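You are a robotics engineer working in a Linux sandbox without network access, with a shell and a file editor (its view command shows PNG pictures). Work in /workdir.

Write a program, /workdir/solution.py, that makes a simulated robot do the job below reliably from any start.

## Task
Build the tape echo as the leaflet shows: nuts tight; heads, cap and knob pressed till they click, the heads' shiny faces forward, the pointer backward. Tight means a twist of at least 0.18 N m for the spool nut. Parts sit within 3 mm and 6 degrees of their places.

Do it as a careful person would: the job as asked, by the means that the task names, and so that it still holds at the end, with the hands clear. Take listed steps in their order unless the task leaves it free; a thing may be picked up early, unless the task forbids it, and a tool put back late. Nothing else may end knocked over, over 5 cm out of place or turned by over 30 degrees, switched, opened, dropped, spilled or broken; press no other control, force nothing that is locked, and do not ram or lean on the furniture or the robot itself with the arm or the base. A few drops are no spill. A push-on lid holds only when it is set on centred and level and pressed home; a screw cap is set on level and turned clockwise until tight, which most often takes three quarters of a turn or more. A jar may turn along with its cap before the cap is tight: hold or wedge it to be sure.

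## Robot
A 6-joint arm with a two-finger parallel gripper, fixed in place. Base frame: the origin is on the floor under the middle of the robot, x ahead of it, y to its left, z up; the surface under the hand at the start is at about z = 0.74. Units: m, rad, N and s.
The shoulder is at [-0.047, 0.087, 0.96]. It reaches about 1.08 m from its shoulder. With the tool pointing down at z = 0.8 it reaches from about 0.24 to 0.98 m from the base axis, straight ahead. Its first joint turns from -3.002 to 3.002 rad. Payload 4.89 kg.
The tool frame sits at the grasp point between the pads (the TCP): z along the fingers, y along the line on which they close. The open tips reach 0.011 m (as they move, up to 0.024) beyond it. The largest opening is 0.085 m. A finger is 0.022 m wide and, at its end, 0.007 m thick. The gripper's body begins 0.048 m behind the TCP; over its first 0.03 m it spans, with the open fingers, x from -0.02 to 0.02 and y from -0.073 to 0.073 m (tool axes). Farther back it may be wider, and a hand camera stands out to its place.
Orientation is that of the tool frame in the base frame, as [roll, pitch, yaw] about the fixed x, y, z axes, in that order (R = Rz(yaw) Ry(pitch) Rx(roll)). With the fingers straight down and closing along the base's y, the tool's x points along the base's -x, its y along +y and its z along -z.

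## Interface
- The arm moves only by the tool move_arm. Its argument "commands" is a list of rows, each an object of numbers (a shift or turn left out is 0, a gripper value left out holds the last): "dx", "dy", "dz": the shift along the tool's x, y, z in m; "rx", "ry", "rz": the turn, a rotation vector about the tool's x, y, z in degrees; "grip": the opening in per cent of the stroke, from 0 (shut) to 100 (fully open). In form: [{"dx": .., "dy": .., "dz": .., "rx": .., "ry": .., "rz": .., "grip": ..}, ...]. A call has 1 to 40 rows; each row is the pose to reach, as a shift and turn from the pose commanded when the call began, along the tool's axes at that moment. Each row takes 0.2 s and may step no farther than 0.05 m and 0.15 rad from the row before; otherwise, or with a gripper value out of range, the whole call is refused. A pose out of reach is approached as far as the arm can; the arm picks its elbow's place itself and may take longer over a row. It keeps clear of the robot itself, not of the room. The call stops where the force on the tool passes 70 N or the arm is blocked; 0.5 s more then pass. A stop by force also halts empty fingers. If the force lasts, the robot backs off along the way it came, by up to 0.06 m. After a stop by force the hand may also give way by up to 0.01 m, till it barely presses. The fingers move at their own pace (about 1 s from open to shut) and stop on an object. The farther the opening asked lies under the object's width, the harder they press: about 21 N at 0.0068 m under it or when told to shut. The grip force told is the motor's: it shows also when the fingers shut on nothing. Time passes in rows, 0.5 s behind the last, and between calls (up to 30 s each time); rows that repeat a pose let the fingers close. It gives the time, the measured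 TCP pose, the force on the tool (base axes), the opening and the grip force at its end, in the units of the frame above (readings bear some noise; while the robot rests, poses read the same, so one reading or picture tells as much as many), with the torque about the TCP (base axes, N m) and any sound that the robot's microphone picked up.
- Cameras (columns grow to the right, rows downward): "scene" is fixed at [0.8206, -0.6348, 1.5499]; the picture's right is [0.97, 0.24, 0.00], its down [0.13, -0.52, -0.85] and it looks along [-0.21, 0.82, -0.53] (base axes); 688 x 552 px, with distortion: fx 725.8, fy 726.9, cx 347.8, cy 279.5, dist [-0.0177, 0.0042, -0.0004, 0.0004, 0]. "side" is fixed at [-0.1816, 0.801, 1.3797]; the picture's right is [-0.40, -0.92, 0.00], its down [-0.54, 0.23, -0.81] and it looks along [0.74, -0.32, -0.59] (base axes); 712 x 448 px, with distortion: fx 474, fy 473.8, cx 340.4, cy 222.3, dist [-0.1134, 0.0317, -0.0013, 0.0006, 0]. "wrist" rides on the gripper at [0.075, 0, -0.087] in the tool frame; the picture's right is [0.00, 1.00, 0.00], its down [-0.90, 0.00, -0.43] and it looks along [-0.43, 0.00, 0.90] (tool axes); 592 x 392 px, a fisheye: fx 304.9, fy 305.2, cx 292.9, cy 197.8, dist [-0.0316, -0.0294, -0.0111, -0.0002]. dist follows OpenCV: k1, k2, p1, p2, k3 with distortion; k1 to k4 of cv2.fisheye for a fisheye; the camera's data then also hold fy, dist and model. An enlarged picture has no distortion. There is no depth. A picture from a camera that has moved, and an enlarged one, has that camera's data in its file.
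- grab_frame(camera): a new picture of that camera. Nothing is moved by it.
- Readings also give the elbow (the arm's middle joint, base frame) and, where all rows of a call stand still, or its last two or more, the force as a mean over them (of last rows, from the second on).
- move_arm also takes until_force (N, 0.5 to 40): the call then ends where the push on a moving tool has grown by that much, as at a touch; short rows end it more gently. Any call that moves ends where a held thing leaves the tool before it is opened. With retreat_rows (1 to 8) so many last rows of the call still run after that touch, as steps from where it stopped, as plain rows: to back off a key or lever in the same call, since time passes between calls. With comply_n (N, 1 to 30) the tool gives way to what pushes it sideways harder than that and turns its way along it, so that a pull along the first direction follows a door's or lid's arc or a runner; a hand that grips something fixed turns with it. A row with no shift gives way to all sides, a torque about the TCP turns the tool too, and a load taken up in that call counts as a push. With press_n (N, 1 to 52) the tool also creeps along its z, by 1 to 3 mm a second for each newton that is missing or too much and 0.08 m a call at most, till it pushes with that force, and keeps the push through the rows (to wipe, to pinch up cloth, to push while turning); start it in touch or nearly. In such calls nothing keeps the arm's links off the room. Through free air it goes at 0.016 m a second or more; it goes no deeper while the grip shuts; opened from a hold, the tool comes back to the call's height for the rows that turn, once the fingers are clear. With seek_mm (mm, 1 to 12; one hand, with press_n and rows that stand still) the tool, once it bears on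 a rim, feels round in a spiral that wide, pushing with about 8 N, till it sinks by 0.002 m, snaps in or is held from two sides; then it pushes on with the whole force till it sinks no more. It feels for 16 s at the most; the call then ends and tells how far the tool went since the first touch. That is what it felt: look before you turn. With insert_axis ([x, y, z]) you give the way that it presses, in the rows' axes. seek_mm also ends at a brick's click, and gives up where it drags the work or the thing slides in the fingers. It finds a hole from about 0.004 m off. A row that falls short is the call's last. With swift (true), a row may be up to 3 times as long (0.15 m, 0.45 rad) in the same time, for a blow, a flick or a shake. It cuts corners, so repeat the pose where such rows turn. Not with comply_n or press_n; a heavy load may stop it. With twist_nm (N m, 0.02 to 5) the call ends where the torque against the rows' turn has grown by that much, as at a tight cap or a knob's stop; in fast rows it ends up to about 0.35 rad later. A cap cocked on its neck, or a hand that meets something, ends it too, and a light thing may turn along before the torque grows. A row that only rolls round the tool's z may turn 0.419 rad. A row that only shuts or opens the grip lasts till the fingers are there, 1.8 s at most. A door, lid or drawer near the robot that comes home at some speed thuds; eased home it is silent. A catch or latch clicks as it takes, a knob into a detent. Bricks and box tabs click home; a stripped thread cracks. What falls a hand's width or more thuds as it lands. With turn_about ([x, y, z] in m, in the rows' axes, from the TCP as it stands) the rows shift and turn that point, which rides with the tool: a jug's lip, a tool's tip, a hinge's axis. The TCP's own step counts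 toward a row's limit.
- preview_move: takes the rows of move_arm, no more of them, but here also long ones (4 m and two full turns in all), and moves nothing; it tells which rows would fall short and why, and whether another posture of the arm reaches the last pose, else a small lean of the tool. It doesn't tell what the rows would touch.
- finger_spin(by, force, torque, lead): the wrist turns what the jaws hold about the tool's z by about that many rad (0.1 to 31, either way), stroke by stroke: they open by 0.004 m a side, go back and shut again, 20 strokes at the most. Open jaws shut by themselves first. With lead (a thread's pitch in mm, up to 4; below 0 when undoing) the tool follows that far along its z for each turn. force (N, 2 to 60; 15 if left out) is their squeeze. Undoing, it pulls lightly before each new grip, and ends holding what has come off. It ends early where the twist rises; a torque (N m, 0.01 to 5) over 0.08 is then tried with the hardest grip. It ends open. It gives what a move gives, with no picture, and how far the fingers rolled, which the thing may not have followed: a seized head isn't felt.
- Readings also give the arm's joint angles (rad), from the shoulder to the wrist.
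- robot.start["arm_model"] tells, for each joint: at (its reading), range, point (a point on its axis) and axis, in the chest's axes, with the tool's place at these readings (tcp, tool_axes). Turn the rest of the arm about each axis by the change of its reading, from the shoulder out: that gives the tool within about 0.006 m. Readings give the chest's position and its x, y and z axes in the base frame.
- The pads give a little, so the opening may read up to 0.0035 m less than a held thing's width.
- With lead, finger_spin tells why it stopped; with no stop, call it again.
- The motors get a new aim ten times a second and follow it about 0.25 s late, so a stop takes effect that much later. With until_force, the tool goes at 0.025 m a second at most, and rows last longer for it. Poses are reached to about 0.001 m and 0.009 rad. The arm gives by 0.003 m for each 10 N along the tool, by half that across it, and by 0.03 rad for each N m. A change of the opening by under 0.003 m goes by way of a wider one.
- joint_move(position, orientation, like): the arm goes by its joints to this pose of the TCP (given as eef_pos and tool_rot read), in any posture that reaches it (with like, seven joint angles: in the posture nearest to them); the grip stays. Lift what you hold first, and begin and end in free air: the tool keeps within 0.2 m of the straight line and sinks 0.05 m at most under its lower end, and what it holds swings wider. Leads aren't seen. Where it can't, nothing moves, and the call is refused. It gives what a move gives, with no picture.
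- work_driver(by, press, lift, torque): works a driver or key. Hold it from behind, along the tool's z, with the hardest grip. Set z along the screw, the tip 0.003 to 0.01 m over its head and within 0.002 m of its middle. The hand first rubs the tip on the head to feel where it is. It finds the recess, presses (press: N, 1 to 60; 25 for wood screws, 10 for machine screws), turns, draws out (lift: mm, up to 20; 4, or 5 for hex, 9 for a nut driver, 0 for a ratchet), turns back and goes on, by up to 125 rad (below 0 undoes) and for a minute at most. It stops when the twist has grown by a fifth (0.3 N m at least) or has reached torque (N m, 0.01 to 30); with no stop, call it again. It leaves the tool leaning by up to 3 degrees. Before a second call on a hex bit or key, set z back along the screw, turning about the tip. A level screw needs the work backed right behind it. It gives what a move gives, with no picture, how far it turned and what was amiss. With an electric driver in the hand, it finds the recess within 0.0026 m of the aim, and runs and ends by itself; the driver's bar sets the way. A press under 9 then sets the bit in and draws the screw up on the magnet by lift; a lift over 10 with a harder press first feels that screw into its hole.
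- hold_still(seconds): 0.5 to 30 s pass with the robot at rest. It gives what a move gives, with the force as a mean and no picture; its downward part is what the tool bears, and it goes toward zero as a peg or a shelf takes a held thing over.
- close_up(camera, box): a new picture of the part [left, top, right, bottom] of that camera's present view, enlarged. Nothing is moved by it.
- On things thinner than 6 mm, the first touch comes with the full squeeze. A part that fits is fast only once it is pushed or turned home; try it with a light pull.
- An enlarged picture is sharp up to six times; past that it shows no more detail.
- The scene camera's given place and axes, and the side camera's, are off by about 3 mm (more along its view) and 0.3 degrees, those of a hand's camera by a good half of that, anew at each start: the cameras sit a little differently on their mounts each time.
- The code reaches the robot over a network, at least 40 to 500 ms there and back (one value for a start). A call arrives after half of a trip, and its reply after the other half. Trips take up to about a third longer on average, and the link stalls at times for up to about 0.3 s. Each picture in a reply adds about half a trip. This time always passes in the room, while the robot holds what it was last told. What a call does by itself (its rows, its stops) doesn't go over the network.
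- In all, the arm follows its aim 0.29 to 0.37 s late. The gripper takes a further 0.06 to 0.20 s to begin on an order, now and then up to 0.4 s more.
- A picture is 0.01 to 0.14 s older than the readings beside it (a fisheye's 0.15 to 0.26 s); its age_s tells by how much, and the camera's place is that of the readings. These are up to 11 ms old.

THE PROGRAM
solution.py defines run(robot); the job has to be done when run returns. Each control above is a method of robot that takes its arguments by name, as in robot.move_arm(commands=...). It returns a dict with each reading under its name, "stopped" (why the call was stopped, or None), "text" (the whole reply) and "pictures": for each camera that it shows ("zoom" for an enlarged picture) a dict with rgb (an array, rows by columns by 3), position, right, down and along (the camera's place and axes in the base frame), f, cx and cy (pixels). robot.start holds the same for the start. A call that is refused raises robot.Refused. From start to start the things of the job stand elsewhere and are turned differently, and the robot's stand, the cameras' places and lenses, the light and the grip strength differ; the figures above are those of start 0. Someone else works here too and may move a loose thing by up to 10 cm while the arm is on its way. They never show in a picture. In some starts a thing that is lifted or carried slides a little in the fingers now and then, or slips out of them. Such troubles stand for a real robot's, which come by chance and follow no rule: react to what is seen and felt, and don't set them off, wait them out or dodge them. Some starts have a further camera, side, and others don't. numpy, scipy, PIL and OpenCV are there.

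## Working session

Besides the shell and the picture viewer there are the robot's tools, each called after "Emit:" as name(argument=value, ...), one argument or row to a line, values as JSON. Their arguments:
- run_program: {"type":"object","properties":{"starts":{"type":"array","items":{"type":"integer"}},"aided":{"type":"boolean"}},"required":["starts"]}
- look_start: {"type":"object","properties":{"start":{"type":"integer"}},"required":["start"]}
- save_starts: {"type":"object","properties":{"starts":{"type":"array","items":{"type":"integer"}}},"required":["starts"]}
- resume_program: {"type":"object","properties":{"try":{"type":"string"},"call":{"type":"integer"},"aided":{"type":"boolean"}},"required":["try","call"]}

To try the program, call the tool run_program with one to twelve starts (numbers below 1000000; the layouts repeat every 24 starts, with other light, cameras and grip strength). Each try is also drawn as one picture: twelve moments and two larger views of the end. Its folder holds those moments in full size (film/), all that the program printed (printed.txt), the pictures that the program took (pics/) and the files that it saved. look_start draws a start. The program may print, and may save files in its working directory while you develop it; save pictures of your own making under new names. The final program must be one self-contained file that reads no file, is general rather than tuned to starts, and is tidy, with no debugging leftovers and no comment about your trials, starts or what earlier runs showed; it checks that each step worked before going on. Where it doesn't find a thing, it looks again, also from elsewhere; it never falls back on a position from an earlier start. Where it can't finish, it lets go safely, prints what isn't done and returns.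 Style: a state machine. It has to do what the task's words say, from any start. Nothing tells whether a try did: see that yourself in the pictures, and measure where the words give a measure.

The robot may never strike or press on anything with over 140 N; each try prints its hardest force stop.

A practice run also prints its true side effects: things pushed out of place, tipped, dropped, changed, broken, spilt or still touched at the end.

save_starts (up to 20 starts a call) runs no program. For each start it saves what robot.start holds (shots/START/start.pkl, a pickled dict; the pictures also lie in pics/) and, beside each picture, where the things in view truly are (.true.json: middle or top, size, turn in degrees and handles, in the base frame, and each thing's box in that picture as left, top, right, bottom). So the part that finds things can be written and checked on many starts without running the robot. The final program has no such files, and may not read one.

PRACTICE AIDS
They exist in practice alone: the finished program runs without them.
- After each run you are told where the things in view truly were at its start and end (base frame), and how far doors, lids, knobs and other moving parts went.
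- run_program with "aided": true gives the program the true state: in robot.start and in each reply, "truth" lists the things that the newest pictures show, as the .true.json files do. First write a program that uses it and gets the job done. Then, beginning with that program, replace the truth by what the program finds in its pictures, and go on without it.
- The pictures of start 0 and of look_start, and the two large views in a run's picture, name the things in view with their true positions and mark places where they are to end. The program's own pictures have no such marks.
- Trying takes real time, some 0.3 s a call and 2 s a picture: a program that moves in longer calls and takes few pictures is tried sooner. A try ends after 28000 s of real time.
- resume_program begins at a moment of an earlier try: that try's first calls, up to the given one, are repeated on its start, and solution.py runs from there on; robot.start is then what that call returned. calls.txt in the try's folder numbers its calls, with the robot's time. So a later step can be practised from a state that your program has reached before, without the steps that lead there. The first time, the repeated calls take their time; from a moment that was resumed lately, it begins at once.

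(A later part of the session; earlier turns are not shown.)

```bash
cd /workdir; cat src/70_job.py
```

```text
# ---------------------------------------------------------------- the job

# Looks at the deck's marks from all sides: (x, y) in mm, radius, distance and side.
DECK_LOOKS = [((-40, -30), 0.11, 0.27, (-0.7, 0, 1)), ((-40, -55), 0.06, 0.17, (-0.4, -0.4, 1)),
              ((-18, -50), 0.10, 0.25, (0, -1, 1)), ((0, -55), 0.06, 0.17, (0.5, -0.2, 1)),
              ((20, -30), 0.13, 0.30, (0.5, 0.1, 1))]
ROUND_THE_DECK = [(210, -40), (220, 110), (390, 120), (390, -40), (340, -190), (170, -190), (0, -180),
                  (-170, -190), (-340, -190), (-370, -40), (-370, 120), (-220, 110), (-210, -40)]
ELSEWHERE = [(-60, 0), (60, 0), *((x, -300) for x in range(-510, 511, 170)),
             *((x, y) for x in (-520, 520) for y in (-140, 0, 140))]
# For each round of a search, the two sides from which a place is seen.
SEARCH_SIDES = [((0.35, -0.1, 1), (-0.35, -0.1, 1)), ((0, -0.8, 1), (0, 0.3, 1)), ((0.7, -0.5, 1), (-0.7, -0.5, 1))]
HOVER, PUSHED_HOME = 45 * MM, 2.5 * MM
NUT_WIDTH, THREAD_PITCH, THREAD_LENGTH = 26 * MM, 1.0 * MM, 7 * MM
# In N m: a nut has come down; it is tight with a good margin; it is tight if the pads slip before that.
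SNUG_TWIST, TIGHT_TWISTS = 0.12, (0.35, 0.26, 0.22, 0.2)
MOST_VISITS = 25

State = enum.Enum("State", "FIND_DECK SURVEY CHOOSE SEARCH INSPECT PICK SET_DOWN CARRY INSERT SCREW PUSH CHECK "
                           "REVIEW RECOVER LET_GO END")


class Halted(Exception):
    """A move through free air was cut short, there is no way for it, or the part has left the hand."""


class Job:
    """The state machine. Each state is the method of its name and returns the next state."""

    def __init__(self, robot):
        self.robot, self.arm, self.world = robot, Arm(robot), None
        self.mount, self.white = Pose(), np.zeros(3)
        self.todo, self.unreviewed, self.fitted = list(SEATS), list(SEATS), {}
        self.visits = collections.Counter()
        self.seat = self.part = self.grasp = self.hold = self.seated = self.last_seen = self.unsearched = None
        self.failed, self.rejected = [], []
        self.fast = self.felt = False

    def run(self):
        state = State.FIND_DECK
        while state is not State.END:
            self.visits[self.seat, state] += 1
            if self.visits[self.seat, state] > MOST_VISITS:
                state = State.LET_GO
            try:
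                state = getattr(self, state.name.lower())()
            except (Halted, ValueError, self.robot.Refused):
                state = State.END if state is State.LET_GO else State.RECOVER
        for seat in self.todo:
            print("Not done:", seat.name)

    # ------------------------------------------------------------ moving and looking

    def balls(self, opening=FULL_OPENING):
        """The hand and what it holds."""
        balls = hand_balls(min(self.arm.gap, opening))
        if self.hold is None:
            return balls
        points = self.hold(self.part.kind.shape.points[::4])
        return np.vstack([balls, np.c_[points, np.zeros(len(points))]])

    def travel(self, goals, opening=None):
        """Goes to the first of the tool poses to which a way leads; gives its number, or None."""
        carried = None if self.hold is None else self.part
        for number, goal in enumerate(itertools.islice(goals, 10)):
            way = self.world.route(self.arm.aim, goal, self.balls(opening or FULL_OPENING), carried)
            if way:
                self.insist(self.arm.follow(way, opening, rest=3))
                return number
        return None

    def withdraw(self, distance=STANDOFF, **options):
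        """Takes the hand straight up or back along its fingers, whichever leaves more room."""
        aim, carried = self.arm.aim, None if self.hold is None else self.part
        ways = [unit(share * UP - (1 - share) * aim.R[:, 2]) for share in (1, 0.5, 0)]
        steps = np.linspace(0.1, 1, 10)[:, None] * distance
        rooms = [self.world.clearance(aim.p + steps * way, np.tile(aim.R, (len(steps), 1, 1)), self.balls(), carried)
                 for way in ways]
        best = np.argmax([min(room.min(), 3 * MM) + 0.01 * np.minimum(room, 3 * MM).mean() for room in rooms])
        self.insist(self.arm.move(aim.moved(distance * ways[best]), 0.01, **options))

    def picture(self, point, radius, subject=None):
        """A view from where the camera is; all that is known to stand in its way is left out, but the subject."""
        view = View(self.arm.close_up(point, radius), self.mount, self.white)
        view.screens = [*self.world.fixtures()[:3], (finger_shape(self.arm.gap), self.arm.pose),
                        *((part.kind.shape, part.pose) for part in self.world.fitted if part is not subject)]
        return view

    def look(self, point, radius, distance, side, subject=None):
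        """A list with the view of a point from a side (in the deck's frame); empty if the arm can't get there."""
        world = self.world
        goals = world.viewpoints(point, distance, world.deck.R @ side, self.arm.joints(), hand_balls(FULL_OPENING))
        return [] if self.travel(goals, FULL_OPENING) is None else [self.picture(point, radius, subject)]

    def far_views(self):
        """Yields whole pictures of the fixed cameras, then of the hand's camera as it turns on the spot."""
        def whole(camera):
            height, width = self.robot.start["pictures"][camera]["rgb"].shape[:2]
            return View(self.robot.close_up(camera=camera, box=[0, 0, width - 1, height - 1])["pictures"]["zoom"])

        yield from map(whole, [camera for camera in self.robot.start["pictures"] if camera != "wrist"])
        kinematics = self.arm.kinematics
        for R in attitude(np.arange(0, 360, 45) * DEG, 30 * DEG):
            if kinematics.allows(kinematics.solve(self.arm.aim.p, R)):
                self.arm.follow(kinematics.sweep(self.arm.aim, Pose(self.arm.aim.p, R)), rest=3)
                yield whole("wrist")

    def search_plan(self):
        """Yields places and sides to see them from: where the part was last seen, the whole bench, and all anew."""
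        points = np.array([self.last_seen] + [self.world.at(*place, 0) for place in ROUND_THE_DECK + ELSEWHERE])
        points[:, 2] = floor_under(self.world.deck, points)
        for sides in SEARCH_SIDES:
            yield from ((points[i], sides) for i in np.argsort(norm((points - points[0])[:, :2])))
            self.rejected = []

    def missing(self, kind):
        """Tells whether fewer loose parts of a kind are known than are still needed."""
        return sum(part.kind is kind for part in self.world.loose) < sum(seat.kind is kind for seat in self.todo)

    def take_stock(self, views, on_deck=False):
        """Adds the parts in the views that aren't known to lie there to the loose ones, and gives them."""
        world, new = self.world, []
        decoys = [part for part in self.rejected if sum(map(part.overlaps, self.rejected)) > 1]
        wanted = [seat.kind for seat in self.todo]
        for part in find_parts(wanted, views, world.deck, world.loose + world.fitted + decoys, on_deck):
            if part.middle()[2] > world.deck.p[2]:
                solid = POSTS.distance(world.deck.local(part.pose(part.kind.hull))).min() > -2 * MM
                likely = on_deck and solid and part.kind is self.seat.kind
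            else:
                likely = self.missing(part.kind) or part.score > 0.5
            if likely:
                world.loose.append(part)
                new.append(part)
        return new

    def measure_hold(self):
        """Brings the hold up to date with a picture and tells whether it is about what it was."""
        kind, tool, old = self.part.kind, self.arm.pose, self.hold
        view = self.picture(tool(old(kind.shape.middle)), kind.shape.radius + 14 * MM)
        seen = in_hand(kind, tool, old, view)
        if seen.score > 0.2:
            self.hold = tool.inverse() @ seen.pose
        return norm(self.hold.p - old.p) < 3 * MM and kind.slant(self.hold.R, old.R) < 4 * DEG

    def holding(self):
        return self.hold is not None and self.arm.gap > 9 * MM

    def insist(self, condition=True):
        """Halts unless the condition holds and the part, if one was taken, is still in the hand."""
        if not condition or (self.hold is not None and not self.holding()):
            raise Halted

    def release(self, gap):
        self.arm.relax()
        self.part.pose, self.hold = self.arm.pose @ self.hold, None
        self.arm.grip(self.grasp.width + 2 * gap)

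    def forget(self, place):
        """Drops the part in hand from the list of loose ones; it was last seen at a place."""
        self.world.loose = [part for part in self.world.loose if part is not self.part]
        self.last_seen = place

    def rise(self):
        """The height of the held part over its seat."""
        middle = self.part.kind.shape.middle
        return (self.arm.pose(self.hold(middle)) - self.seated(middle))[2]

    def over_seat(self, height, gap):
        """Upright tool poses on the seat's axis with the finger tips at a height over it, the roomiest first."""
        world = self.world
        R = world.deck.R @ attitude(np.arange(0, 360, 10) * DEG, 0.0)
        p = np.tile(world.deck(self.seat.place.p) + (height + tip_depth(gap)) * UP, (len(R), 1))
        room = world.clearance(p, R, hand_balls(gap, 2 * MM))
        effort = np.abs(world.kinematics.solve(p, R) - self.arm.joints()).max(-1)
        return [Pose(p[i], R[i]) for i in np.argsort(0.1 * effort - 100 * np.minimum(room, 6 * MM)) if room[i] > -0.5]

    # ------------------------------------------------------------ the states

    def find_deck(self):
        """Finds the deck, and from its marks the true place and the colours of the hand's camera."""
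        deck = next(filter(None, map(find_deck, self.far_views())), None)
        if deck is None:
            return State.LET_GO
        world = self.world = World(self.arm.kinematics, deck)
        views = self.look(world.at(-10, -10, 0), 0.16, 0.36, (0, -0.3, 1))
        world.deck = next(filter(None, map(find_deck, views)), deck)
        for place, radius, distance, side in DECK_LOOKS:
            views += self.look(world.at(*place, 0), radius, distance, side)
        if len(views) < 3:
            return State.FIND_DECK
        for view in views:
            view.screens = view.screens[3:]
        reaches = np.array([5, 4, 3, 2, 1.2, 0.8, 0.6, 0.5]) * MM
        world.deck, mount = calibrate(DECK_MARKS, world.deck, self.mount, views, reaches)
        if support(DECK_MARKS, world.deck, views, 0.8 * MM)[0] < 0.3:
            return State.FIND_DECK
        plate = np.array([world.at(x, y, 0) for x in range(-120, 121, 8) for y in range(-80, 81, 8)])
        self.white = np.median(np.vstack([view.colours(plate)[view.shows(plate)] for view in views]), 0)
        self.mount, self.last_seen = mount, world.deck.p
        return State.SURVEY

    def survey(self):
        views = [view for place in ROUND_THE_DECK for view in self.look(self.world.at(*place, BOARD_Z), 0.135, 0.36, UP)]
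        self.take_stock(views)
        return State.CHOOSE

    def choose(self):
        """Takes up the leaflet's next step."""
        if not self.todo:
            return State.REVIEW
        if self.seat is not self.todo[0]:
            self.seat, self.failed, self.rejected = self.todo[0], [], []
        if self.missing(self.seat.kind):
            return State.SEARCH
        self.part = max((part for part in self.world.loose if part.kind is self.seat.kind), key=lambda part: part.score)
        return State.INSPECT

    def search(self):
        """Goes on with the search for a missing part, or begins one."""
        self.unsearched = self.unsearched or self.search_plan()
        for point, sides in self.unsearched:
            views = [view for side in sides for view in self.look(point, 0.135, 0.34, side)]
            found = [part for part in self.take_stock(views, on_deck=True) if part.kind is self.seat.kind]
            if found:
                self.part = found[0]
                return State.INSPECT
        return State.LET_GO

    def inspect(self):
        """Looks closely whether the part is what it seemed, from more sides as long as it isn't clear how it lies."""
        part, kind, deck = self.part, self.part.kind, self.world.deck
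        first = heading(deck.local(self.world.kinematics.base) - deck.local(part.pose.p))
        views, best = [], None
        for angle, slope in ((0, 0.55), (2.1, 0.9), (-2.1, 0.9)):
            side = (slope * np.cos(first + angle), slope * np.sin(first + angle), 1)
            views = self.look(part.middle(), kind.shape.radius + 22 * MM, 0.19, side) + views
            if not views:
                continue
            found = recognise([kind], views, part.middle(), deck, 0.8)
            found += refit(kind, part.pose, views, deck, kind.leans(part.pose.R))
            best = max(found, key=lambda other: other.weight, default=None)
            if best is None or best.score < 0.15:
                break
            rival = max([0] + [other.weight for other in found if kind.angle(other.pose.R, best.pose.R) > 20 * DEG
                               or norm(other.middle() - best.middle()) > 6 * MM])
            plain = kind.slant(best.pose.R, np.eye(3)) < 3 * DEG and kind is not COVER
            if best.score > 0.5 and best.weight > 1.08 * rival and (plain or len(views) > 1):
                break
        kinds = [other for other in dict.fromkeys(seat.kind for seat in self.todo) if other is not kind]
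        lost = best is None or best.score < BELIEVED or any(
            other.weight > best.weight and other.overlaps(best)
            for other in recognise(kinds, views, best.middle(), deck, best.score))
        if lost:
            self.forget(part.middle())
            self.rejected.append(part)
        else:
            part.pose = best.pose
        self.take_stock([self.picture(part.middle(), 0.1)])
        return State.CHOOSE if lost else State.PICK

    def pick(self):
        """Comes to the part, makes sure that it is still there, and takes it."""
        arm, world, part, kind = self.arm, self.world, self.part, self.part.kind
        seat = self.seat if kind is self.seat.kind else None
        for grasp in itertools.islice(grasps(world, part, seat, arm.joints(), self.failed), 12):
            if self.travel([backed(grasp.tool)], grasp.opening) is not None:
                break
        else:
            others = [other for other in world.loose if other is not part]
            self.part = min(others, key=lambda other: norm(other.middle() - part.middle()), default=part)
            return State.INSPECT
        leaning = kind.leans(part.pose.R)
        view = self.picture(part.middle(), kind.shape.radius + 18 * MM)
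        fresh = refit(kind, part.pose, [view], world.deck, leaning)
        if view.shows(part.pose(kind.hull[::20])).mean() > 0.5 and not (fresh and fresh[0].score > 0.2):
            return State.INSPECT
        shift = (fresh[0].middle() - part.middle()) * (1, 1, 0) if fresh and not leaning else np.zeros(3)
        part.pose, goal = part.pose.moved(shift), grasp.tool.moved(shift)
        if norm(shift) > 2.5 * MM:
            return State.PICK
        arm.settle(backed(goal), 0.9 * MM)
        if arm.follow(straight(arm.aim, backed(goal, 12 * MM), 5 * MM) + straight(backed(goal, 12 * MM), goal, 3 * MM),
                      until_force=7):
            arm.settle(goal, 1.2 * MM)
        arm.relax()
        miss = goal.local(arm.pose.p)
        if norm(miss) < 3.5 * MM:
            arm.grip(0)
            if grasp.width - 3.5 * MM < arm.gap < grasp.opening - 2.5 * MM:
                self.grasp, self.hold = grasp, grasp.hold.moved(-miss * (1, 0, 1))
                self.unsearched, self.felt = None, False
                self.withdraw()
                return State.CARRY if grasp.direct else State.SET_DOWN
            arm.grip(grasp.opening)
        self.failed.append(grasp)
        arm.move(backed(goal), 0.01)
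        if len(self.failed) % 3:
            return State.INSPECT
        self.forget(part.middle())
        self.rejected += [part, part]
        return State.CHOOSE

    def set_down(self):
        """Stands the held part on a free spot, where it can be taken anew."""
        arm, world, part = self.arm, self.world, self.part
        places = resting_places(world, part, self.hold, self.grasp.width, arm.joints())
        number = self.travel(place.moved(25 * MM * UP) for place in places)
        self.insist(number is not None)
        if not self.measure_hold() and self.visits[self.seat, State.SET_DOWN] % 2:
            return State.SET_DOWN
        place = places[number]
        hull = place(self.hold(part.kind.hull))
        place = place.moved((floor_under(world.deck, hull) - hull[:, 2]).max() * UP)
        arm.move(place.moved(-3 * MM * UP), 2 * MM, until_force=5)
        self.insist()
        if arm.pose.p[2] > place.p[2] + 7 * MM:
            world.loose.append(Part(part.kind, place @ self.hold))
            self.withdraw()
            return State.SET_DOWN
        self.release(6 * MM)
        arm.move(backed(arm.aim), 0.01)
        return State.INSPECT if part.kind is self.seat.kind else State.CHOOSE

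    def carry(self):
        """Brings the part over its post and sees how it lies in the fingers."""
        poses = seatings(self.world, self.seat, self.part, self.hold, self.grasp.width, self.arm.joints())
        lift = (HOVER - self.seat.place.p[2]) * UP
        steep = abs(self.hold.R[2, 2]) < np.cos(20 * DEG) or self.visits[self.seat, State.CARRY] % 4 == 0
        number = None if steep else self.travel((pose @ self.hold.inverse()).moved(lift) for pose in poses)
        if number is None:
            return State.SET_DOWN
        self.seated = poses[number]
        return State.INSERT if self.measure_hold() else State.CARRY

    def insert(self):
        """Lowers the part over its post, feeling for the hole if it must, and presses it home."""
        arm, seat = self.arm, self.seat
        goal = self.seated @ self.hold.inverse()
        above = goal.moved((seat.entry + 4 * MM) * UP)
        arm.heard, smooth = "", True

        def is_down():
            return "snap" in arm.heard or self.rise() < (seat.entry - 3 * MM if seat.screws else 3 * MM)

        if arm.move(above, 5 * MM, until_force=7):
            arm.settle(above, np.array([0.5, 0.5, 1.5]) * MM)
        for _ in range(3):
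            arm.move(goal.moved(-3 * MM * UP), 2 * MM, until_force=8)
            self.insist()
            if is_down():
                break
            smooth = False
            arm.press(10, seek_mm=4, insert_axis=(-UP @ arm.aim.R).tolist())
            goal = Pose((*arm.pose.p[:2], goal.p[2]), goal.R)
        if not smooth:
            arm.follow([], rest=2)
            self.measure_hold()
        if not is_down():
            self.withdraw(seat.entry + 12 * MM - self.rise())
            return State.CARRY
        for force in (14, 22):
            if seat.clicks and "snap" not in arm.heard:
                arm.press(force)
        self.fast = not (seat.clicks or seat.screws) or "snap" in arm.heard
        self.release(4 * MM)
        self.forget(self.part.middle())
        if seat.screws:
            return State.SCREW
        self.withdraw(opening=FULL_OPENING, rest=3)
        return State.CHECK

    def screw(self):
        """Runs the nut down stroke by stroke, and turns it slowly on until it resists as a tight one does."""
        arm, home = self.arm, self.world.deck(self.seat.place.p)
        rise = min(THREAD_LENGTH, (self.part.middle() - home - NUT.shape.middle)[2])
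        lowest, wide = home + (4 * MM + tip_depth(NUT_WIDTH)) * UP, NUT_WIDTH + 8 * MM

        def take(wrist):
            arm.grip(wide)
            arm.roll(wrist - arm.joints()[5])
            arm.settle(Pose(lowest + max(rise, 0) * UP, arm.aim.R), np.array([0.8, 0.8, 1.5]) * MM)
            arm.grip(0)
            return abs(arm.gap - NUT_WIDTH) < 3.5 * MM

        def resists(twist):
            return take(-1.5) and not arm.roll(1.5, 0.04, twist_nm=float(max(twist - arm.torque[2], SNUG_TWIST)))

        if norm(arm.aim.p - lowest) > 30 * MM:
            self.insist(self.travel(self.over_seat(45 * MM, wide), wide) is not None)
        arm.move(Pose(lowest + rise * UP, swing(arm.aim.R[:, 2], -UP) @ arm.aim.R), 3 * MM, until_force=7)
        self.fast = False
        for _ in range(12):
            if self.fast or not take(-2.9):
                break
            self.fast = not arm.roll(5.8, twist_nm=SNUG_TWIST) and any(map(resists, TIGHT_TWISTS))
            rise -= THREAD_PITCH * 5.8 / (2 * np.pi)
        arm.grip(wide)
        self.withdraw(opening=FULL_OPENING, rest=3)
        return State.CHECK

    def push(self):
        """Pushes the part down with the finger tips, astride its post, and feels whether it is down."""
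        arm, seat = self.arm, self.seat
        gap = 0.0 if seat.clicks else min(2 * seat.kind.shape.bounds[1][1] - 6 * MM, 14 * MM)
        poses = self.over_seat(seat.kind.shape.bounds[1][2], gap)
        number = self.travel((pose.moved((seat.entry + 15 * MM) * UP) for pose in poses), gap + 1e-6)
        self.insist(number is not None)
        arm.move(poses[number].moved(-3 * MM * UP), 2 * MM, until_force=8)
        arm.press(35 if seat.clicks else 12)
        self.fast = self.felt = abs(arm.pose.p[2] - poses[number].p[2]) < PUSHED_HOME
        self.withdraw(opening=FULL_OPENING, rest=3)
        return State.CHECK

    def check(self):
        """Looks whether the part sits in its place, from other sides too if it seems not to."""
        world, seat, kind = self.world, self.seat, self.seat.kind
        home = world.deck @ seat.place
        middle, radius = home(kind.shape.middle), kind.shape.radius + 20 * MM
        slack = seat.entry if self.felt else 2 * SEATED if seat.screws else SEATED
        views = [self.picture(middle, radius)]
        for side in ((0.5, -0.6, 1), (-0.5, -0.6, 1), None):
            seen = on_post(seat, world.deck, views)
            if sits(seen, home, slack) or side is None:
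                break
            views += self.look(middle, radius, 0.19, side)
        if sits(seen, home, slack) and self.fast:
            self.fitted[seat] = Part(kind, home)
            self.todo.remove(seat)
            world.fitted = list(self.fitted.values())
            world.loose = [part for part in world.loose if any(part.kind is other.kind for other in self.todo)]
            return State.CHOOSE
        self.part, self.last_seen = seen, middle
        if seen.score < SEEN:
            return State.CHOOSE
        remedy = State.SCREW if seat.screws else State.PUSH
        if sits(seen, home, seat.entry - 2 * MM) and self.visits[seat, remedy] < 3:
            return remedy
        world.loose.append(seen)
        return State.PICK

    def review(self):
        """Takes the hand clear of the deck and looks from there whether all that is in sight is still on it."""
        world = self.world
        self.look(world.at(0, 0, 10), 0.16, 0.32, (0, -0.3, 1))
        while self.unreviewed:
            seat = self.unreviewed.pop(0)
            part = self.fitted[seat]
            view = self.picture(part.middle(), seat.kind.shape.radius + 20 * MM, part)
            in_sight = view.shows(part.pose(seat.kind.hull)).mean() > 0.8
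            if in_sight and on_post(seat, world.deck, [view]).score < SEEN:
                world.fitted.remove(self.fitted.pop(seat))
                self.seat, self.todo, self.fast, self.felt = seat, [seat], True, False
                return State.CHECK
        return State.END

    def recover(self):
        """Gets the hand free after a stop, and sees whether it has lost its part."""
        arm, world, seat = self.arm, self.world, self.seat
        arm.follow([], rest=2)
        if self.last_seen is None:
            return State.FIND_DECK
        dropped = self.hold is not None and not self.holding()
        if dropped:
            self.forget(arm.pose(self.hold.p))
            self.hold, self.fast = None, not (seat.clicks or seat.screws)
            arm.grip(self.grasp.width + 4 * MM)
        if world.clearance(arm.aim.p[None], arm.aim.R[None], self.balls())[0] < 0.02:
            self.withdraw(0.03, until_force=15)
        if self.hold is not None:
            return State.CARRY if self.grasp.direct else State.SET_DOWN
        if seat is None:
            return State.SURVEY
        over_post = norm((self.last_seen - world.deck(seat.place.p))[:2]) < 30 * MM
        return State.CHECK if over_post and seat in self.todo else State.CHOOSE

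    def let_go(self):
        """Gives up: stands down what the hand holds, and takes the hand away."""
        for _ in range(3):
            if self.holding():
                self.set_down()
        if self.world is not None:
            self.travel([self.world.raised(self.arm.aim, 0.2, 0.05)])
        return State.END


def run(robot):
    Job(robot).run()
```

```bash
cd /workdir; cat src/00_head.py src/10_shapes.py src/20_vision.py src/30_bench.py
```

```text
"""Builds the tape echo as its leaflet shows.

Everything is found with the cameras by fitting measured shapes to the edges in the pictures. A state
machine then takes each part through look, pick, (set upright,) place, fit and check.
Lengths are in metres, except in the shape tables, which are in millimetres.
"""
import collections
import enum
import functools
import itertools

import cv2
import numpy as np
from numpy.lib.stride_tricks import sliding_window_view
from scipy import ndimage, sparse
from scipy.spatial.transform import Rotation

MM = 0.001
DEG = np.pi / 180
UP = np.array([0.0, 0.0, 1.0])


# ---------------------------------------------------------------- geometry

def dot(a, b):
    return np.einsum("...i,...i->...", a, b)


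def norm(v):
    return np.sqrt(dot(v, v))


def unit(v):
    return v / np.maximum(norm(v), 1e-12)[..., None]


def turn(vector):
    """Rotation matrix of a rotation vector (or of many)."""
    vector = np.asarray(vector, float)
    return Rotation.from_rotvec(vector.reshape(-1, 3)).as_matrix().reshape(vector.shape + (3,))


def turn_of(matrix):
    return Rotation.from_matrix(matrix.reshape(-1, 3, 3)).as_rotvec().reshape(matrix.shape[:-1])


def spin(angle):
    return turn(np.asarray(angle, float)[..., None] * UP)


def swing(a, b):
    """The shortest rotation that takes direction a to direction b."""
    axis = np.cross(a, b) + [1e-12, 0, 0]
    return turn(unit(axis) * np.arctan2(norm(axis), dot(a, b))[..., None])


def wrap(angle):
    return (angle + np.pi) % (2 * np.pi) - np.pi


def heading(v):
    return np.arctan2(v[..., 1], v[..., 0])


class Pose:
    """A rigid placement: position p and rotation matrix R."""

    def __init__(self, p=(0, 0, 0), R=None):
        self.p = np.array(p, float)
        self.R = np.eye(3) if R is None else np.array(R, float)

    def __matmul__(self, other):
        return Pose(self.p + self.R @ other.p, self.R @ other.R)

    def __call__(self, points):
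        return self.p + np.asarray(points, float) @ self.R.T

    def local(self, points):
        return (np.asarray(points, float) - self.p) @ self.R

    def inverse(self):
        return Pose(-self.p @ self.R, self.R.T)

    def moved(self, shift):
        return Pose(self.p + shift, self.R)

    def tilt(self):
        return np.arccos(np.clip(self.R[2, 2], -1, 1))


# ---------------------------------------------------------------- shapes

class Shape:
    """A body made of upright cylinders and boxes, with further lines drawn on it (all in mm).

    cylinders: (radius, bottom, top[, x, y]); boxes: (lowest corner, highest corner); lines: chains of points.
    """

    def __init__(self, cylinders=(), boxes=(), lines=(), step=1.5, edged=True):
        self.cylinders = np.array([(*c, 0, 0)[:5] for c in cylinders], float).reshape(-1, 5) * MM
        self.boxes = np.array(boxes, float).reshape(-1, 2, 3) * MM
        self.step = step * MM
        circles = []
        segments = [np.array(pair, float) * MM for line in lines for pair in zip(line, line[1:])]
        if edged:
            circles = [(r, z, x, y) for r, z0, z1, x, y in self.cylinders for z in (z0, z1)]
            for box in self.boxes:
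                corners = np.array(list(itertools.product(*box.T)))
                segments += [corners[[i, i | k]] for i in range(8) for k in (1, 2, 4) if not i & k]
        points, tangents = [np.zeros((0, 3))], [np.zeros((0, 3))]
        for r, z, x, y in circles:
            a = np.linspace(0, 2 * np.pi, max(12, int(2 * np.pi * r / self.step)), endpoint=False)
            points.append(np.c_[x + r * np.cos(a), y + r * np.sin(a), 0 * a + z])
            tangents.append(np.c_[-np.sin(a), np.cos(a), 0 * a])
        for a, b in segments:
            t = self._shares(norm(b - a))
            points.append(a + t[:, None] * (b - a))
            tangents.append(np.tile(unit(b - a), (len(t), 1)))
        self.points, self.tangents = np.vstack(points), np.vstack(tangents)
        flanks = [(r, z0 + t * (z1 - z0), x, y, s) for r, z0, z1, x, y in self.cylinders if edged
                  for t in self._shares(z1 - z0) for s in (-1, 1)]
        self.flanks = np.array(flanks).reshape(-1, 5)
        corners = np.vstack([self.points, *self.boxes, *([(x - r, y - r, z0), (x + r, y + r, z1)]
                                                         for r, z0, z1, x, y in self.cylinders)])
        self.bounds = corners.min(0), corners.max(0)
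        self.corners = np.array(list(itertools.product(*zip(*self.bounds))))
        self.middle = (self.bounds[0] + self.bounds[1]) / 2
        self.radius = norm((self.points if len(self.points) else corners) - self.middle).max()

    def _shares(self, length):
        n = max(1, int(round(length / self.step)))
        return (np.arange(n) + 0.5) / n

    def blocks(self, points, eye, slack=0.15 * MM):
        """Tells which points the body hides from the eye (both in the body's frame)."""
        way = eye - points + 1e-12
        (px, py, pz), (wx, wy, wz) = (np.moveaxis(v, -1, 0).copy() for v in (points, way))
        hidden = np.zeros(wx.shape, bool)

        def between(low, high, start, run):
            t0, t1 = (low + slack - start) / run, (high - slack - start) / run
            return np.minimum(t0, t1), np.maximum(t0, t1)

        def crossed(*spans):
            enters, leaves = zip(*spans)
            return functools.reduce(np.maximum, enters, 0) < functools.reduce(np.minimum, leaves, 1)

        for r, z0, z1, x, y in self.cylinders:
            a, b = wx * wx + wy * wy, (px - x) * wx + (py - y) * wy
            root = np.sqrt(np.maximum(b * b - a * ((px - x) ** 2 + (py - y) ** 2 - (r - slack) ** 2), 0))
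            hidden |= crossed(((-b - root) / a, (root - b) / a), between(z0, z1, pz, wz))
        for low, high in self.boxes:
            hidden |= crossed(*map(between, low, high, (px, py, pz), (wx, wy, wz)))
        return hidden

    def outline(self, eye):
        """Edge points, their directions and their visibility from eyes (..., 3) in the body's frame."""
        eye = eye[..., None, :]
        r, z, x, y, side = self.flanks.T
        away = eye[..., :2] - np.c_[x, y]
        a = heading(away) + side * np.arccos(np.minimum(r / norm(away), 1))
        flank = np.stack([x + r * np.cos(a), y + r * np.sin(a), 0 * a + z], -1)
        points = np.concatenate([np.broadcast_to(self.points, eye.shape[:-2] + self.points.shape), flank], -2)
        tangents = np.vstack([self.tangents, np.tile(UP, (len(r), 1))])
        end_on = np.abs(dot(unit(eye - points), tangents)) > 0.95
        return points, tangents, ~self.blocks(points, eye) & ~end_on

    def distance(self, points):
        """Signed distance of points (in the body's frame) from the body."""
        px, py, pz = axes = np.moveaxis(points, -1, 0).copy()

        def beyond(value, low, high):
            return np.maximum(low - value, value - high)

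        solids = [list(map(beyond, axes, low, high)) for low, high in self.boxes]
        solids += [[np.hypot(px - x, py - y) - r, beyond(pz, z0, z1)] for r, z0, z1, x, y in self.cylinders]
        return functools.reduce(np.minimum, (np.sqrt(sum(np.maximum(gap, 0) ** 2 for gap in gaps))
                                             + np.minimum(functools.reduce(np.maximum, gaps), 0) for gaps in solids))

    def normals(self, points):
        probes = points[:, None] + 1e-5 * np.eye(3)
        return unit(self.distance(probes) - self.distance(points)[:, None])

    def skin(self):
        """Points spread over the body's surface."""
        axes = [np.arange(low - self.step / 3, high + self.step, self.step) for low, high in zip(*self.bounds)]
        points = np.stack(np.meshgrid(*axes), -1).reshape(-1, 3)
        points = points[np.abs(self.distance(points)) < self.step / 2]
        return points - self.normals(points) * self.distance(points)[:, None]


def rectangle(x, y, width, depth, z=0):
    return [(x + i * width / 2, y + k * depth / 2, z) for i, k in ((-1, -1), (1, -1), (1, 1), (-1, 1), (-1, -1))]


def circle(radius, z, x=0, y=0):
    return [(x + radius * np.cos(a), y + radius * np.sin(a), z) for a in np.linspace(0, 2 * np.pi, 17)]


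# ---------------------------------------------------------------- pictures and fitting

class View:
    """An enlarged (distortion-free) picture with its camera.

    `mount` corrects the camera's given place, `white` is the colour that the deck's plate has in it.
    """

    def __init__(self, picture, mount=Pose(), white=np.zeros(3)):
        axes = np.array([picture["right"], picture["down"], picture["along"]], float).T
        self.given = Pose(picture["position"], Rotation.from_matrix(axes).as_matrix())
        self.camera = self.given @ mount
        self.f = float(picture["f"])
        self.centre = np.array([picture["cx"], picture["cy"]]) - 0.5
        self.rgb = cv2.GaussianBlur(np.asarray(picture["rgb"], np.float32), (0, 0), 0.9)
        self.tone = np.log(self.rgb + 20)
        self.size = np.array(self.rgb.shape[1::-1])
        self.white, self.screens = white, []

    def project(self, points):
        q = self.camera.local(points)
        return self.centre + self.f * q[..., :2] / np.maximum(q[..., 2:], 1e-3)

    def rays(self, pixels):
        q = (pixels - self.centre) / self.f
        return unit(np.concatenate([q, np.ones_like(q[..., :1])], -1)) @ self.camera.R.T

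    def on_level(self, pixels, z):
        rays = self.rays(pixels)
        return self.camera.p + rays * (z - self.camera.p[2]) / np.minimum(rays[..., 2:], -1e-3)

    def scale(self, point):
        """Pixels for a metre at a point."""
        return self.f / max(self.camera.local(point)[2], 0.01)

    def rim(self, points):
        """How far out in the picture points lie: 0 in its middle, 1 at its border."""
        return np.abs(2 * self.project(points) / self.size - 1).max(-1)

    def shows(self, points, margin=3):
        """Tells which points lie in the picture with none of the known bodies in front of them."""
        pixels = self.project(points)
        clear = ((pixels > margin) & (pixels < self.size - 1 - margin)).all(-1)
        for shape, pose in self.screens:
            clear &= ~shape.blocks(pose.local(points), pose.local(self.camera.p))
        return clear

    def sample(self, image, pixels):
        flat = pixels.reshape(-1, pixels.shape[-2], 2).astype(np.float32)
        values = cv2.remap(image, flat, None, cv2.INTER_LINEAR, borderMode=cv2.BORDER_REPLICATE)
        return values.reshape(pixels.shape[:-1] + image.shape[2:])

    def colours(self, points):
        """Lightness, redness and blueness at the points, as logarithms and against the plate's colour."""
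        red, green, blue = np.moveaxis(np.log(self.sample(self.rgb, self.project(points)) + 8), -1, 0)
        return np.stack([(red + green + blue) / 3, red - green, blue - green], -1) - self.white

    def edges(self, shape, pose, reach):
        """Looks for the shape's edges within `reach` of where the pose puts them.

        Gives the edge points, the normals of the planes through the eye and the edges found, the
        points' distances from these planes and a trust in each from 0 to 1.
        """
        points, tangents, seen = shape.outline(pose.local(self.camera.p))
        points, tangents = pose(points[seen]), tangents[seen] @ pose.R.T
        seen = self.shows(points)
        points, tangents = points[seen], tangents[seen]
        if not len(points):
            return points, points, np.zeros(0), np.zeros(0)
        pixels = self.project(points)
        along = unit(self.project(points + 1e-4 * tangents) - pixels)
        across = along[:, ::-1] * (-1, 1)
        span = max(1.5, reach * self.scale(points.mean(0)))
        stride = max(0.5, min(1.0, span / 12))
        lag = int(round(1.25 / stride))
        steps = stride * np.arange(-int(span / stride) - lag - 1, int(span / stride) + lag + 2)
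        line = pixels[:, None] + across[:, None] * steps[:, None]
        wide = np.clip(0.25 * shape.step * self.scale(points.mean(0)), 1, 3)
        strips = np.array([self.sample(self.tone, line + k * wide * along[:, None]) for k in (-1, 0, 1)])
        jumps = strips[:, :, 2 * lag:] - strips[:, :, :-2 * lag]
        jump = np.maximum(norm(jumps.mean(0)) - 0.5 * norm(jumps[0] - jumps[2]), 0)
        before, here, after = jump[:, :-2], jump[:, 1:-1], jump[:, 2:]
        steps = steps[lag + 1:-lag - 1]
        trust = here ** 2 / (here ** 2 + 0.07 ** 2) * ((here >= before) & (here > after))
        merit = trust * here ** 0.25 * np.exp(-0.8 * (steps / span) ** 2)
        k = np.arange(len(points)), merit.argmax(1)
        fine = 0.5 * (before[k] - after[k]) / np.minimum(before[k] - 2 * here[k] + after[k], -1e-6)
        found = pixels + across * (steps[k[1]] + stride * np.clip(fine, -1, 1))[:, None]
        normals = unit(np.cross(self.rays(found), self.rays(found + along)))
        return points, normals, dot(normals, points - self.camera.p), trust[k]


def fit(shape, pose, views, reaches, stiff=np.zeros(6), frame=np.eye(3), contacts=None):
    """Moves the pose until the shape's edges lie on those in the views.

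    `stiff` holds the pose near its start: three shifts and three turns along the axes of `frame`, each as
    a number of edge points that pull it back. `contacts` gives for a pose the points that must touch
    something, with the normals and the gaps there.
    """
    start, lever = pose, shape.radius
    for reach in reaches:
        found = [view.edges(shape, pose, reach) for view in views]
        count = sum(len(edges[0]) for edges in found)
        if count < 8:
            break
        if contacts:
            points, normals, gaps = contacts(pose)
            found.append((points, normals, gaps, np.full(len(gaps), 0.1 * count * reach / MM)))
        points, normals, misses, trust = map(np.concatenate, zip(*found))
        slopes = np.c_[normals @ frame, np.cross(points - pose.p, normals) @ frame / lever]
        drift = np.r_[(pose.p - start.p) @ frame, turn_of(pose.R @ start.R.T) @ frame * lever]
        step, weights = np.zeros(6), trust.copy()
        for width in (0.7, 0.45, 0.3):
            weights[:count] = (trust / (1 + ((misses + slopes @ step) / (width * reach)) ** 2) ** 2)[:count]
            normal = slopes.T * weights @ slopes + np.diag(stiff + 0.05)
            step = -np.linalg.solve(normal, slopes.T @ (weights * misses) + stiff * drift)
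        pose = Pose(pose.p + frame @ step[:3], turn(frame @ step[3:] / lever) @ pose.R)
    return pose


def support(shape, pose, views, slack):
    """The share of the shape's visible edges that the views show, and these edges' length in a view."""
    _, _, misses, trust = map(np.concatenate, zip(*(v.edges(shape, pose, 1.5 * slack) for v in views)))
    share = (trust * np.exp(-0.5 * (misses / slack) ** 2)).sum() / (len(trust) + 5)
    return float(share), len(trust) * shape.step / len(views)


def evenness(shape, pose, view, slack):
    """How well a view shows the shape's edges in their worst direction, against all of them."""
    _, normals, misses, trust = view.edges(shape, pose, 1.5 * slack)
    shown = trust * np.exp(-0.5 * (misses / slack) ** 2)
    weights = np.cos(heading(normals @ view.camera.R) - np.arange(8)[:, None] * np.pi / 8) ** 6
    share = (shown.sum() + 0.1) / (len(shown) + 1)
    return ((weights @ shown / share + 1) / (weights.sum(1) + 1)).min()


def calibrate(shape, pose, mount, views, reaches):
    """Fits a level body's place and the camera's true place on its mount to views from several sides."""
    lever = 0.2
    doubt = np.r_[np.full(4, 1e-3), np.full(3, 0.1), np.full(3, 0.8)]
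    for reach in reaches:
        found = []
        for view in views:
            view.camera = view.given @ mount
            points, normals, misses, trust = view.edges(shape, pose, reach)
            axes = view.given.R
            found.append((np.c_[normals, np.cross(points - pose.p, normals)[:, 2] / lever, -normals @ axes,
                                np.cross(normals, points - view.camera.p) @ axes / lever], misses, trust))
        slopes, misses, trust = map(np.concatenate, zip(*found))
        drift = np.r_[np.zeros(4), mount.p, turn_of(mount.R) * lever]
        step = np.zeros(10)
        for width in (0.7, 0.45, 0.3):
            weights = trust / (1 + ((misses + slopes @ step) / (width * reach)) ** 2) ** 2
            step = -np.linalg.solve(slopes.T * weights @ slopes + np.diag(doubt),
                                    slopes.T @ (weights * misses) + doubt * drift)
        pose = Pose(pose.p + step[:3], spin(step[3] / lever) @ pose.R)
        mount = Pose(mount.p + step[4:7], turn(step[7:] / lever) @ mount.R)
    for view in views:
        view.camera = view.given @ mount
    return pose, mount


# ---------------------------------------------------------------- the work place
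# All in mm in the deck's frame: origin in the middle of its top plate, x to the right, y backward, z up.

TABLE_Z, BOARD_Z = -62, -50
PLATE_HEIGHT = 0.74 - TABLE_Z * MM
HEAD_X = (-48, -18, 12)
GUIDE_POSTS = ((-98, -64), (-112, -12), (112, -12))
CAPSTAN, PINCH_POST, SPINDLES, SHAFT = (66, -22), (66, -47), ((-78, 46), (78, 46)), (0, 50)

DECK_MARKS = Shape(lines=[rectangle(0, 0, 264, 174)] + [rectangle(x, -50, 22, 26) for x in HEAD_X], step=3)
POSTS = Shape([(3, 0, 26, *at) for at in (*GUIDE_POSTS, CAPSTAN)] + [(3, 0, 31, *PINCH_POST), (3, 0, 12, *SHAFT)]
              + [(5.6, 0, 3.7, *at) for at in (*GUIDE_POSTS, CAPSTAN, PINCH_POST)]
              + [(17, 0, 5, *at) for at in SPINDLES] + [(4, 0, 32, *at) for at in SPINDLES]
              + [(3, 0, 13.5, x, -50) for x in (-71, 35)]
              + [(1.75, 0, 8.3, x, y) for x in HEAD_X for y in (-55, -45)], step=3)
BENCH = Shape(boxes=[((-135, -90, -120), (135, 90, 0)), ((-370, -105, -120), (370, 105, BOARD_Z)),
                     ((-600, -370, -120), (600, 225, TABLE_Z))], edged=False)
LEVELS = [Shape(boxes=[box / MM], edged=False) for box in BENCH.boxes]
ROOM = Shape([(25, TABLE_Z, 1200, x, 170) for x in (-590, 590)],
             [((-1500, 225, -100), (1500, 500, 1200)), ((-1200, -300, -100), (-610, 225, 1200))], edged=False)
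LEAFLET = Shape(boxes=[((-212, 0, 0), (212, 120, 310))], edged=False)
LEAFLET_FOOT = Pose(np.array([0, 119, TABLE_Z]) * MM, turn([-12 * DEG, 0, 0]))


def find_deck(view):
    """The deck's pose by its row of red, yellow and green squares, or None."""
    red, green, blue = np.moveaxis(view.tone, -1, 0)
    spots = []
    for mask in (red - green > 0.5, (green - blue > 0.5) & (np.abs(red - green - 0.15) < 0.25),
                 (green - red > 0.2) & (green - blue > 0.1)):
        _, _, stats, middles = cv2.connectedComponentsWithStats(mask.astype(np.uint8))
        spots.append(view.on_level(middles[1:][stats[1:, cv2.CC_STAT_AREA] > 10], PLATE_HEIGHT))
    best, deck = 0.3, None
    for left, right in itertools.product(spots[0], spots[2]):
        middle = (left + right) / 2
        if abs(norm(right - left) - 60 * MM) < 12 * MM and (norm(spots[1] - middle) < 10 * MM).any():
            R = spin(heading(right - left))
            pose = fit(DECK_MARKS, Pose(middle - R @ [HEAD_X[1] * MM, -50 * MM, 0], R), [view],
                       np.array([12, 10, 8, 6, 4, 3, 2, 2]) * MM, np.array([0, 0, 1, 1e3, 1e3, 0]))
            score, _ = support(DECK_MARKS, pose, [view], 1.2 * MM)
            if score > best:
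                best, deck = score, Pose(pose.p, spin(heading(pose.R[:, 0])))
    return deck


def floor_under(deck, points):
    """The height of the table, the board or the deck's plate under points."""
    local = deck.local(points)
    level = np.full(local.shape[:-1], TABLE_Z * MM)
    for low, high in BENCH.boxes[1::-1]:
        level[((local[..., :2] > low[:2]) & (local[..., :2] < high[:2])).all(-1)] = high[2]
    return deck.p[2] + level


def on_bench(deck, points, margin):
    """Tells which points lie over the table and clear of the leaflet."""
    x, y, _ = deck.local(points).T / MM
    free = LEAFLET.distance((deck @ LEAFLET_FOOT).local(points)) > margin
    return free & (np.abs(x) < 600) & (y > -365) & (y < 227)
```

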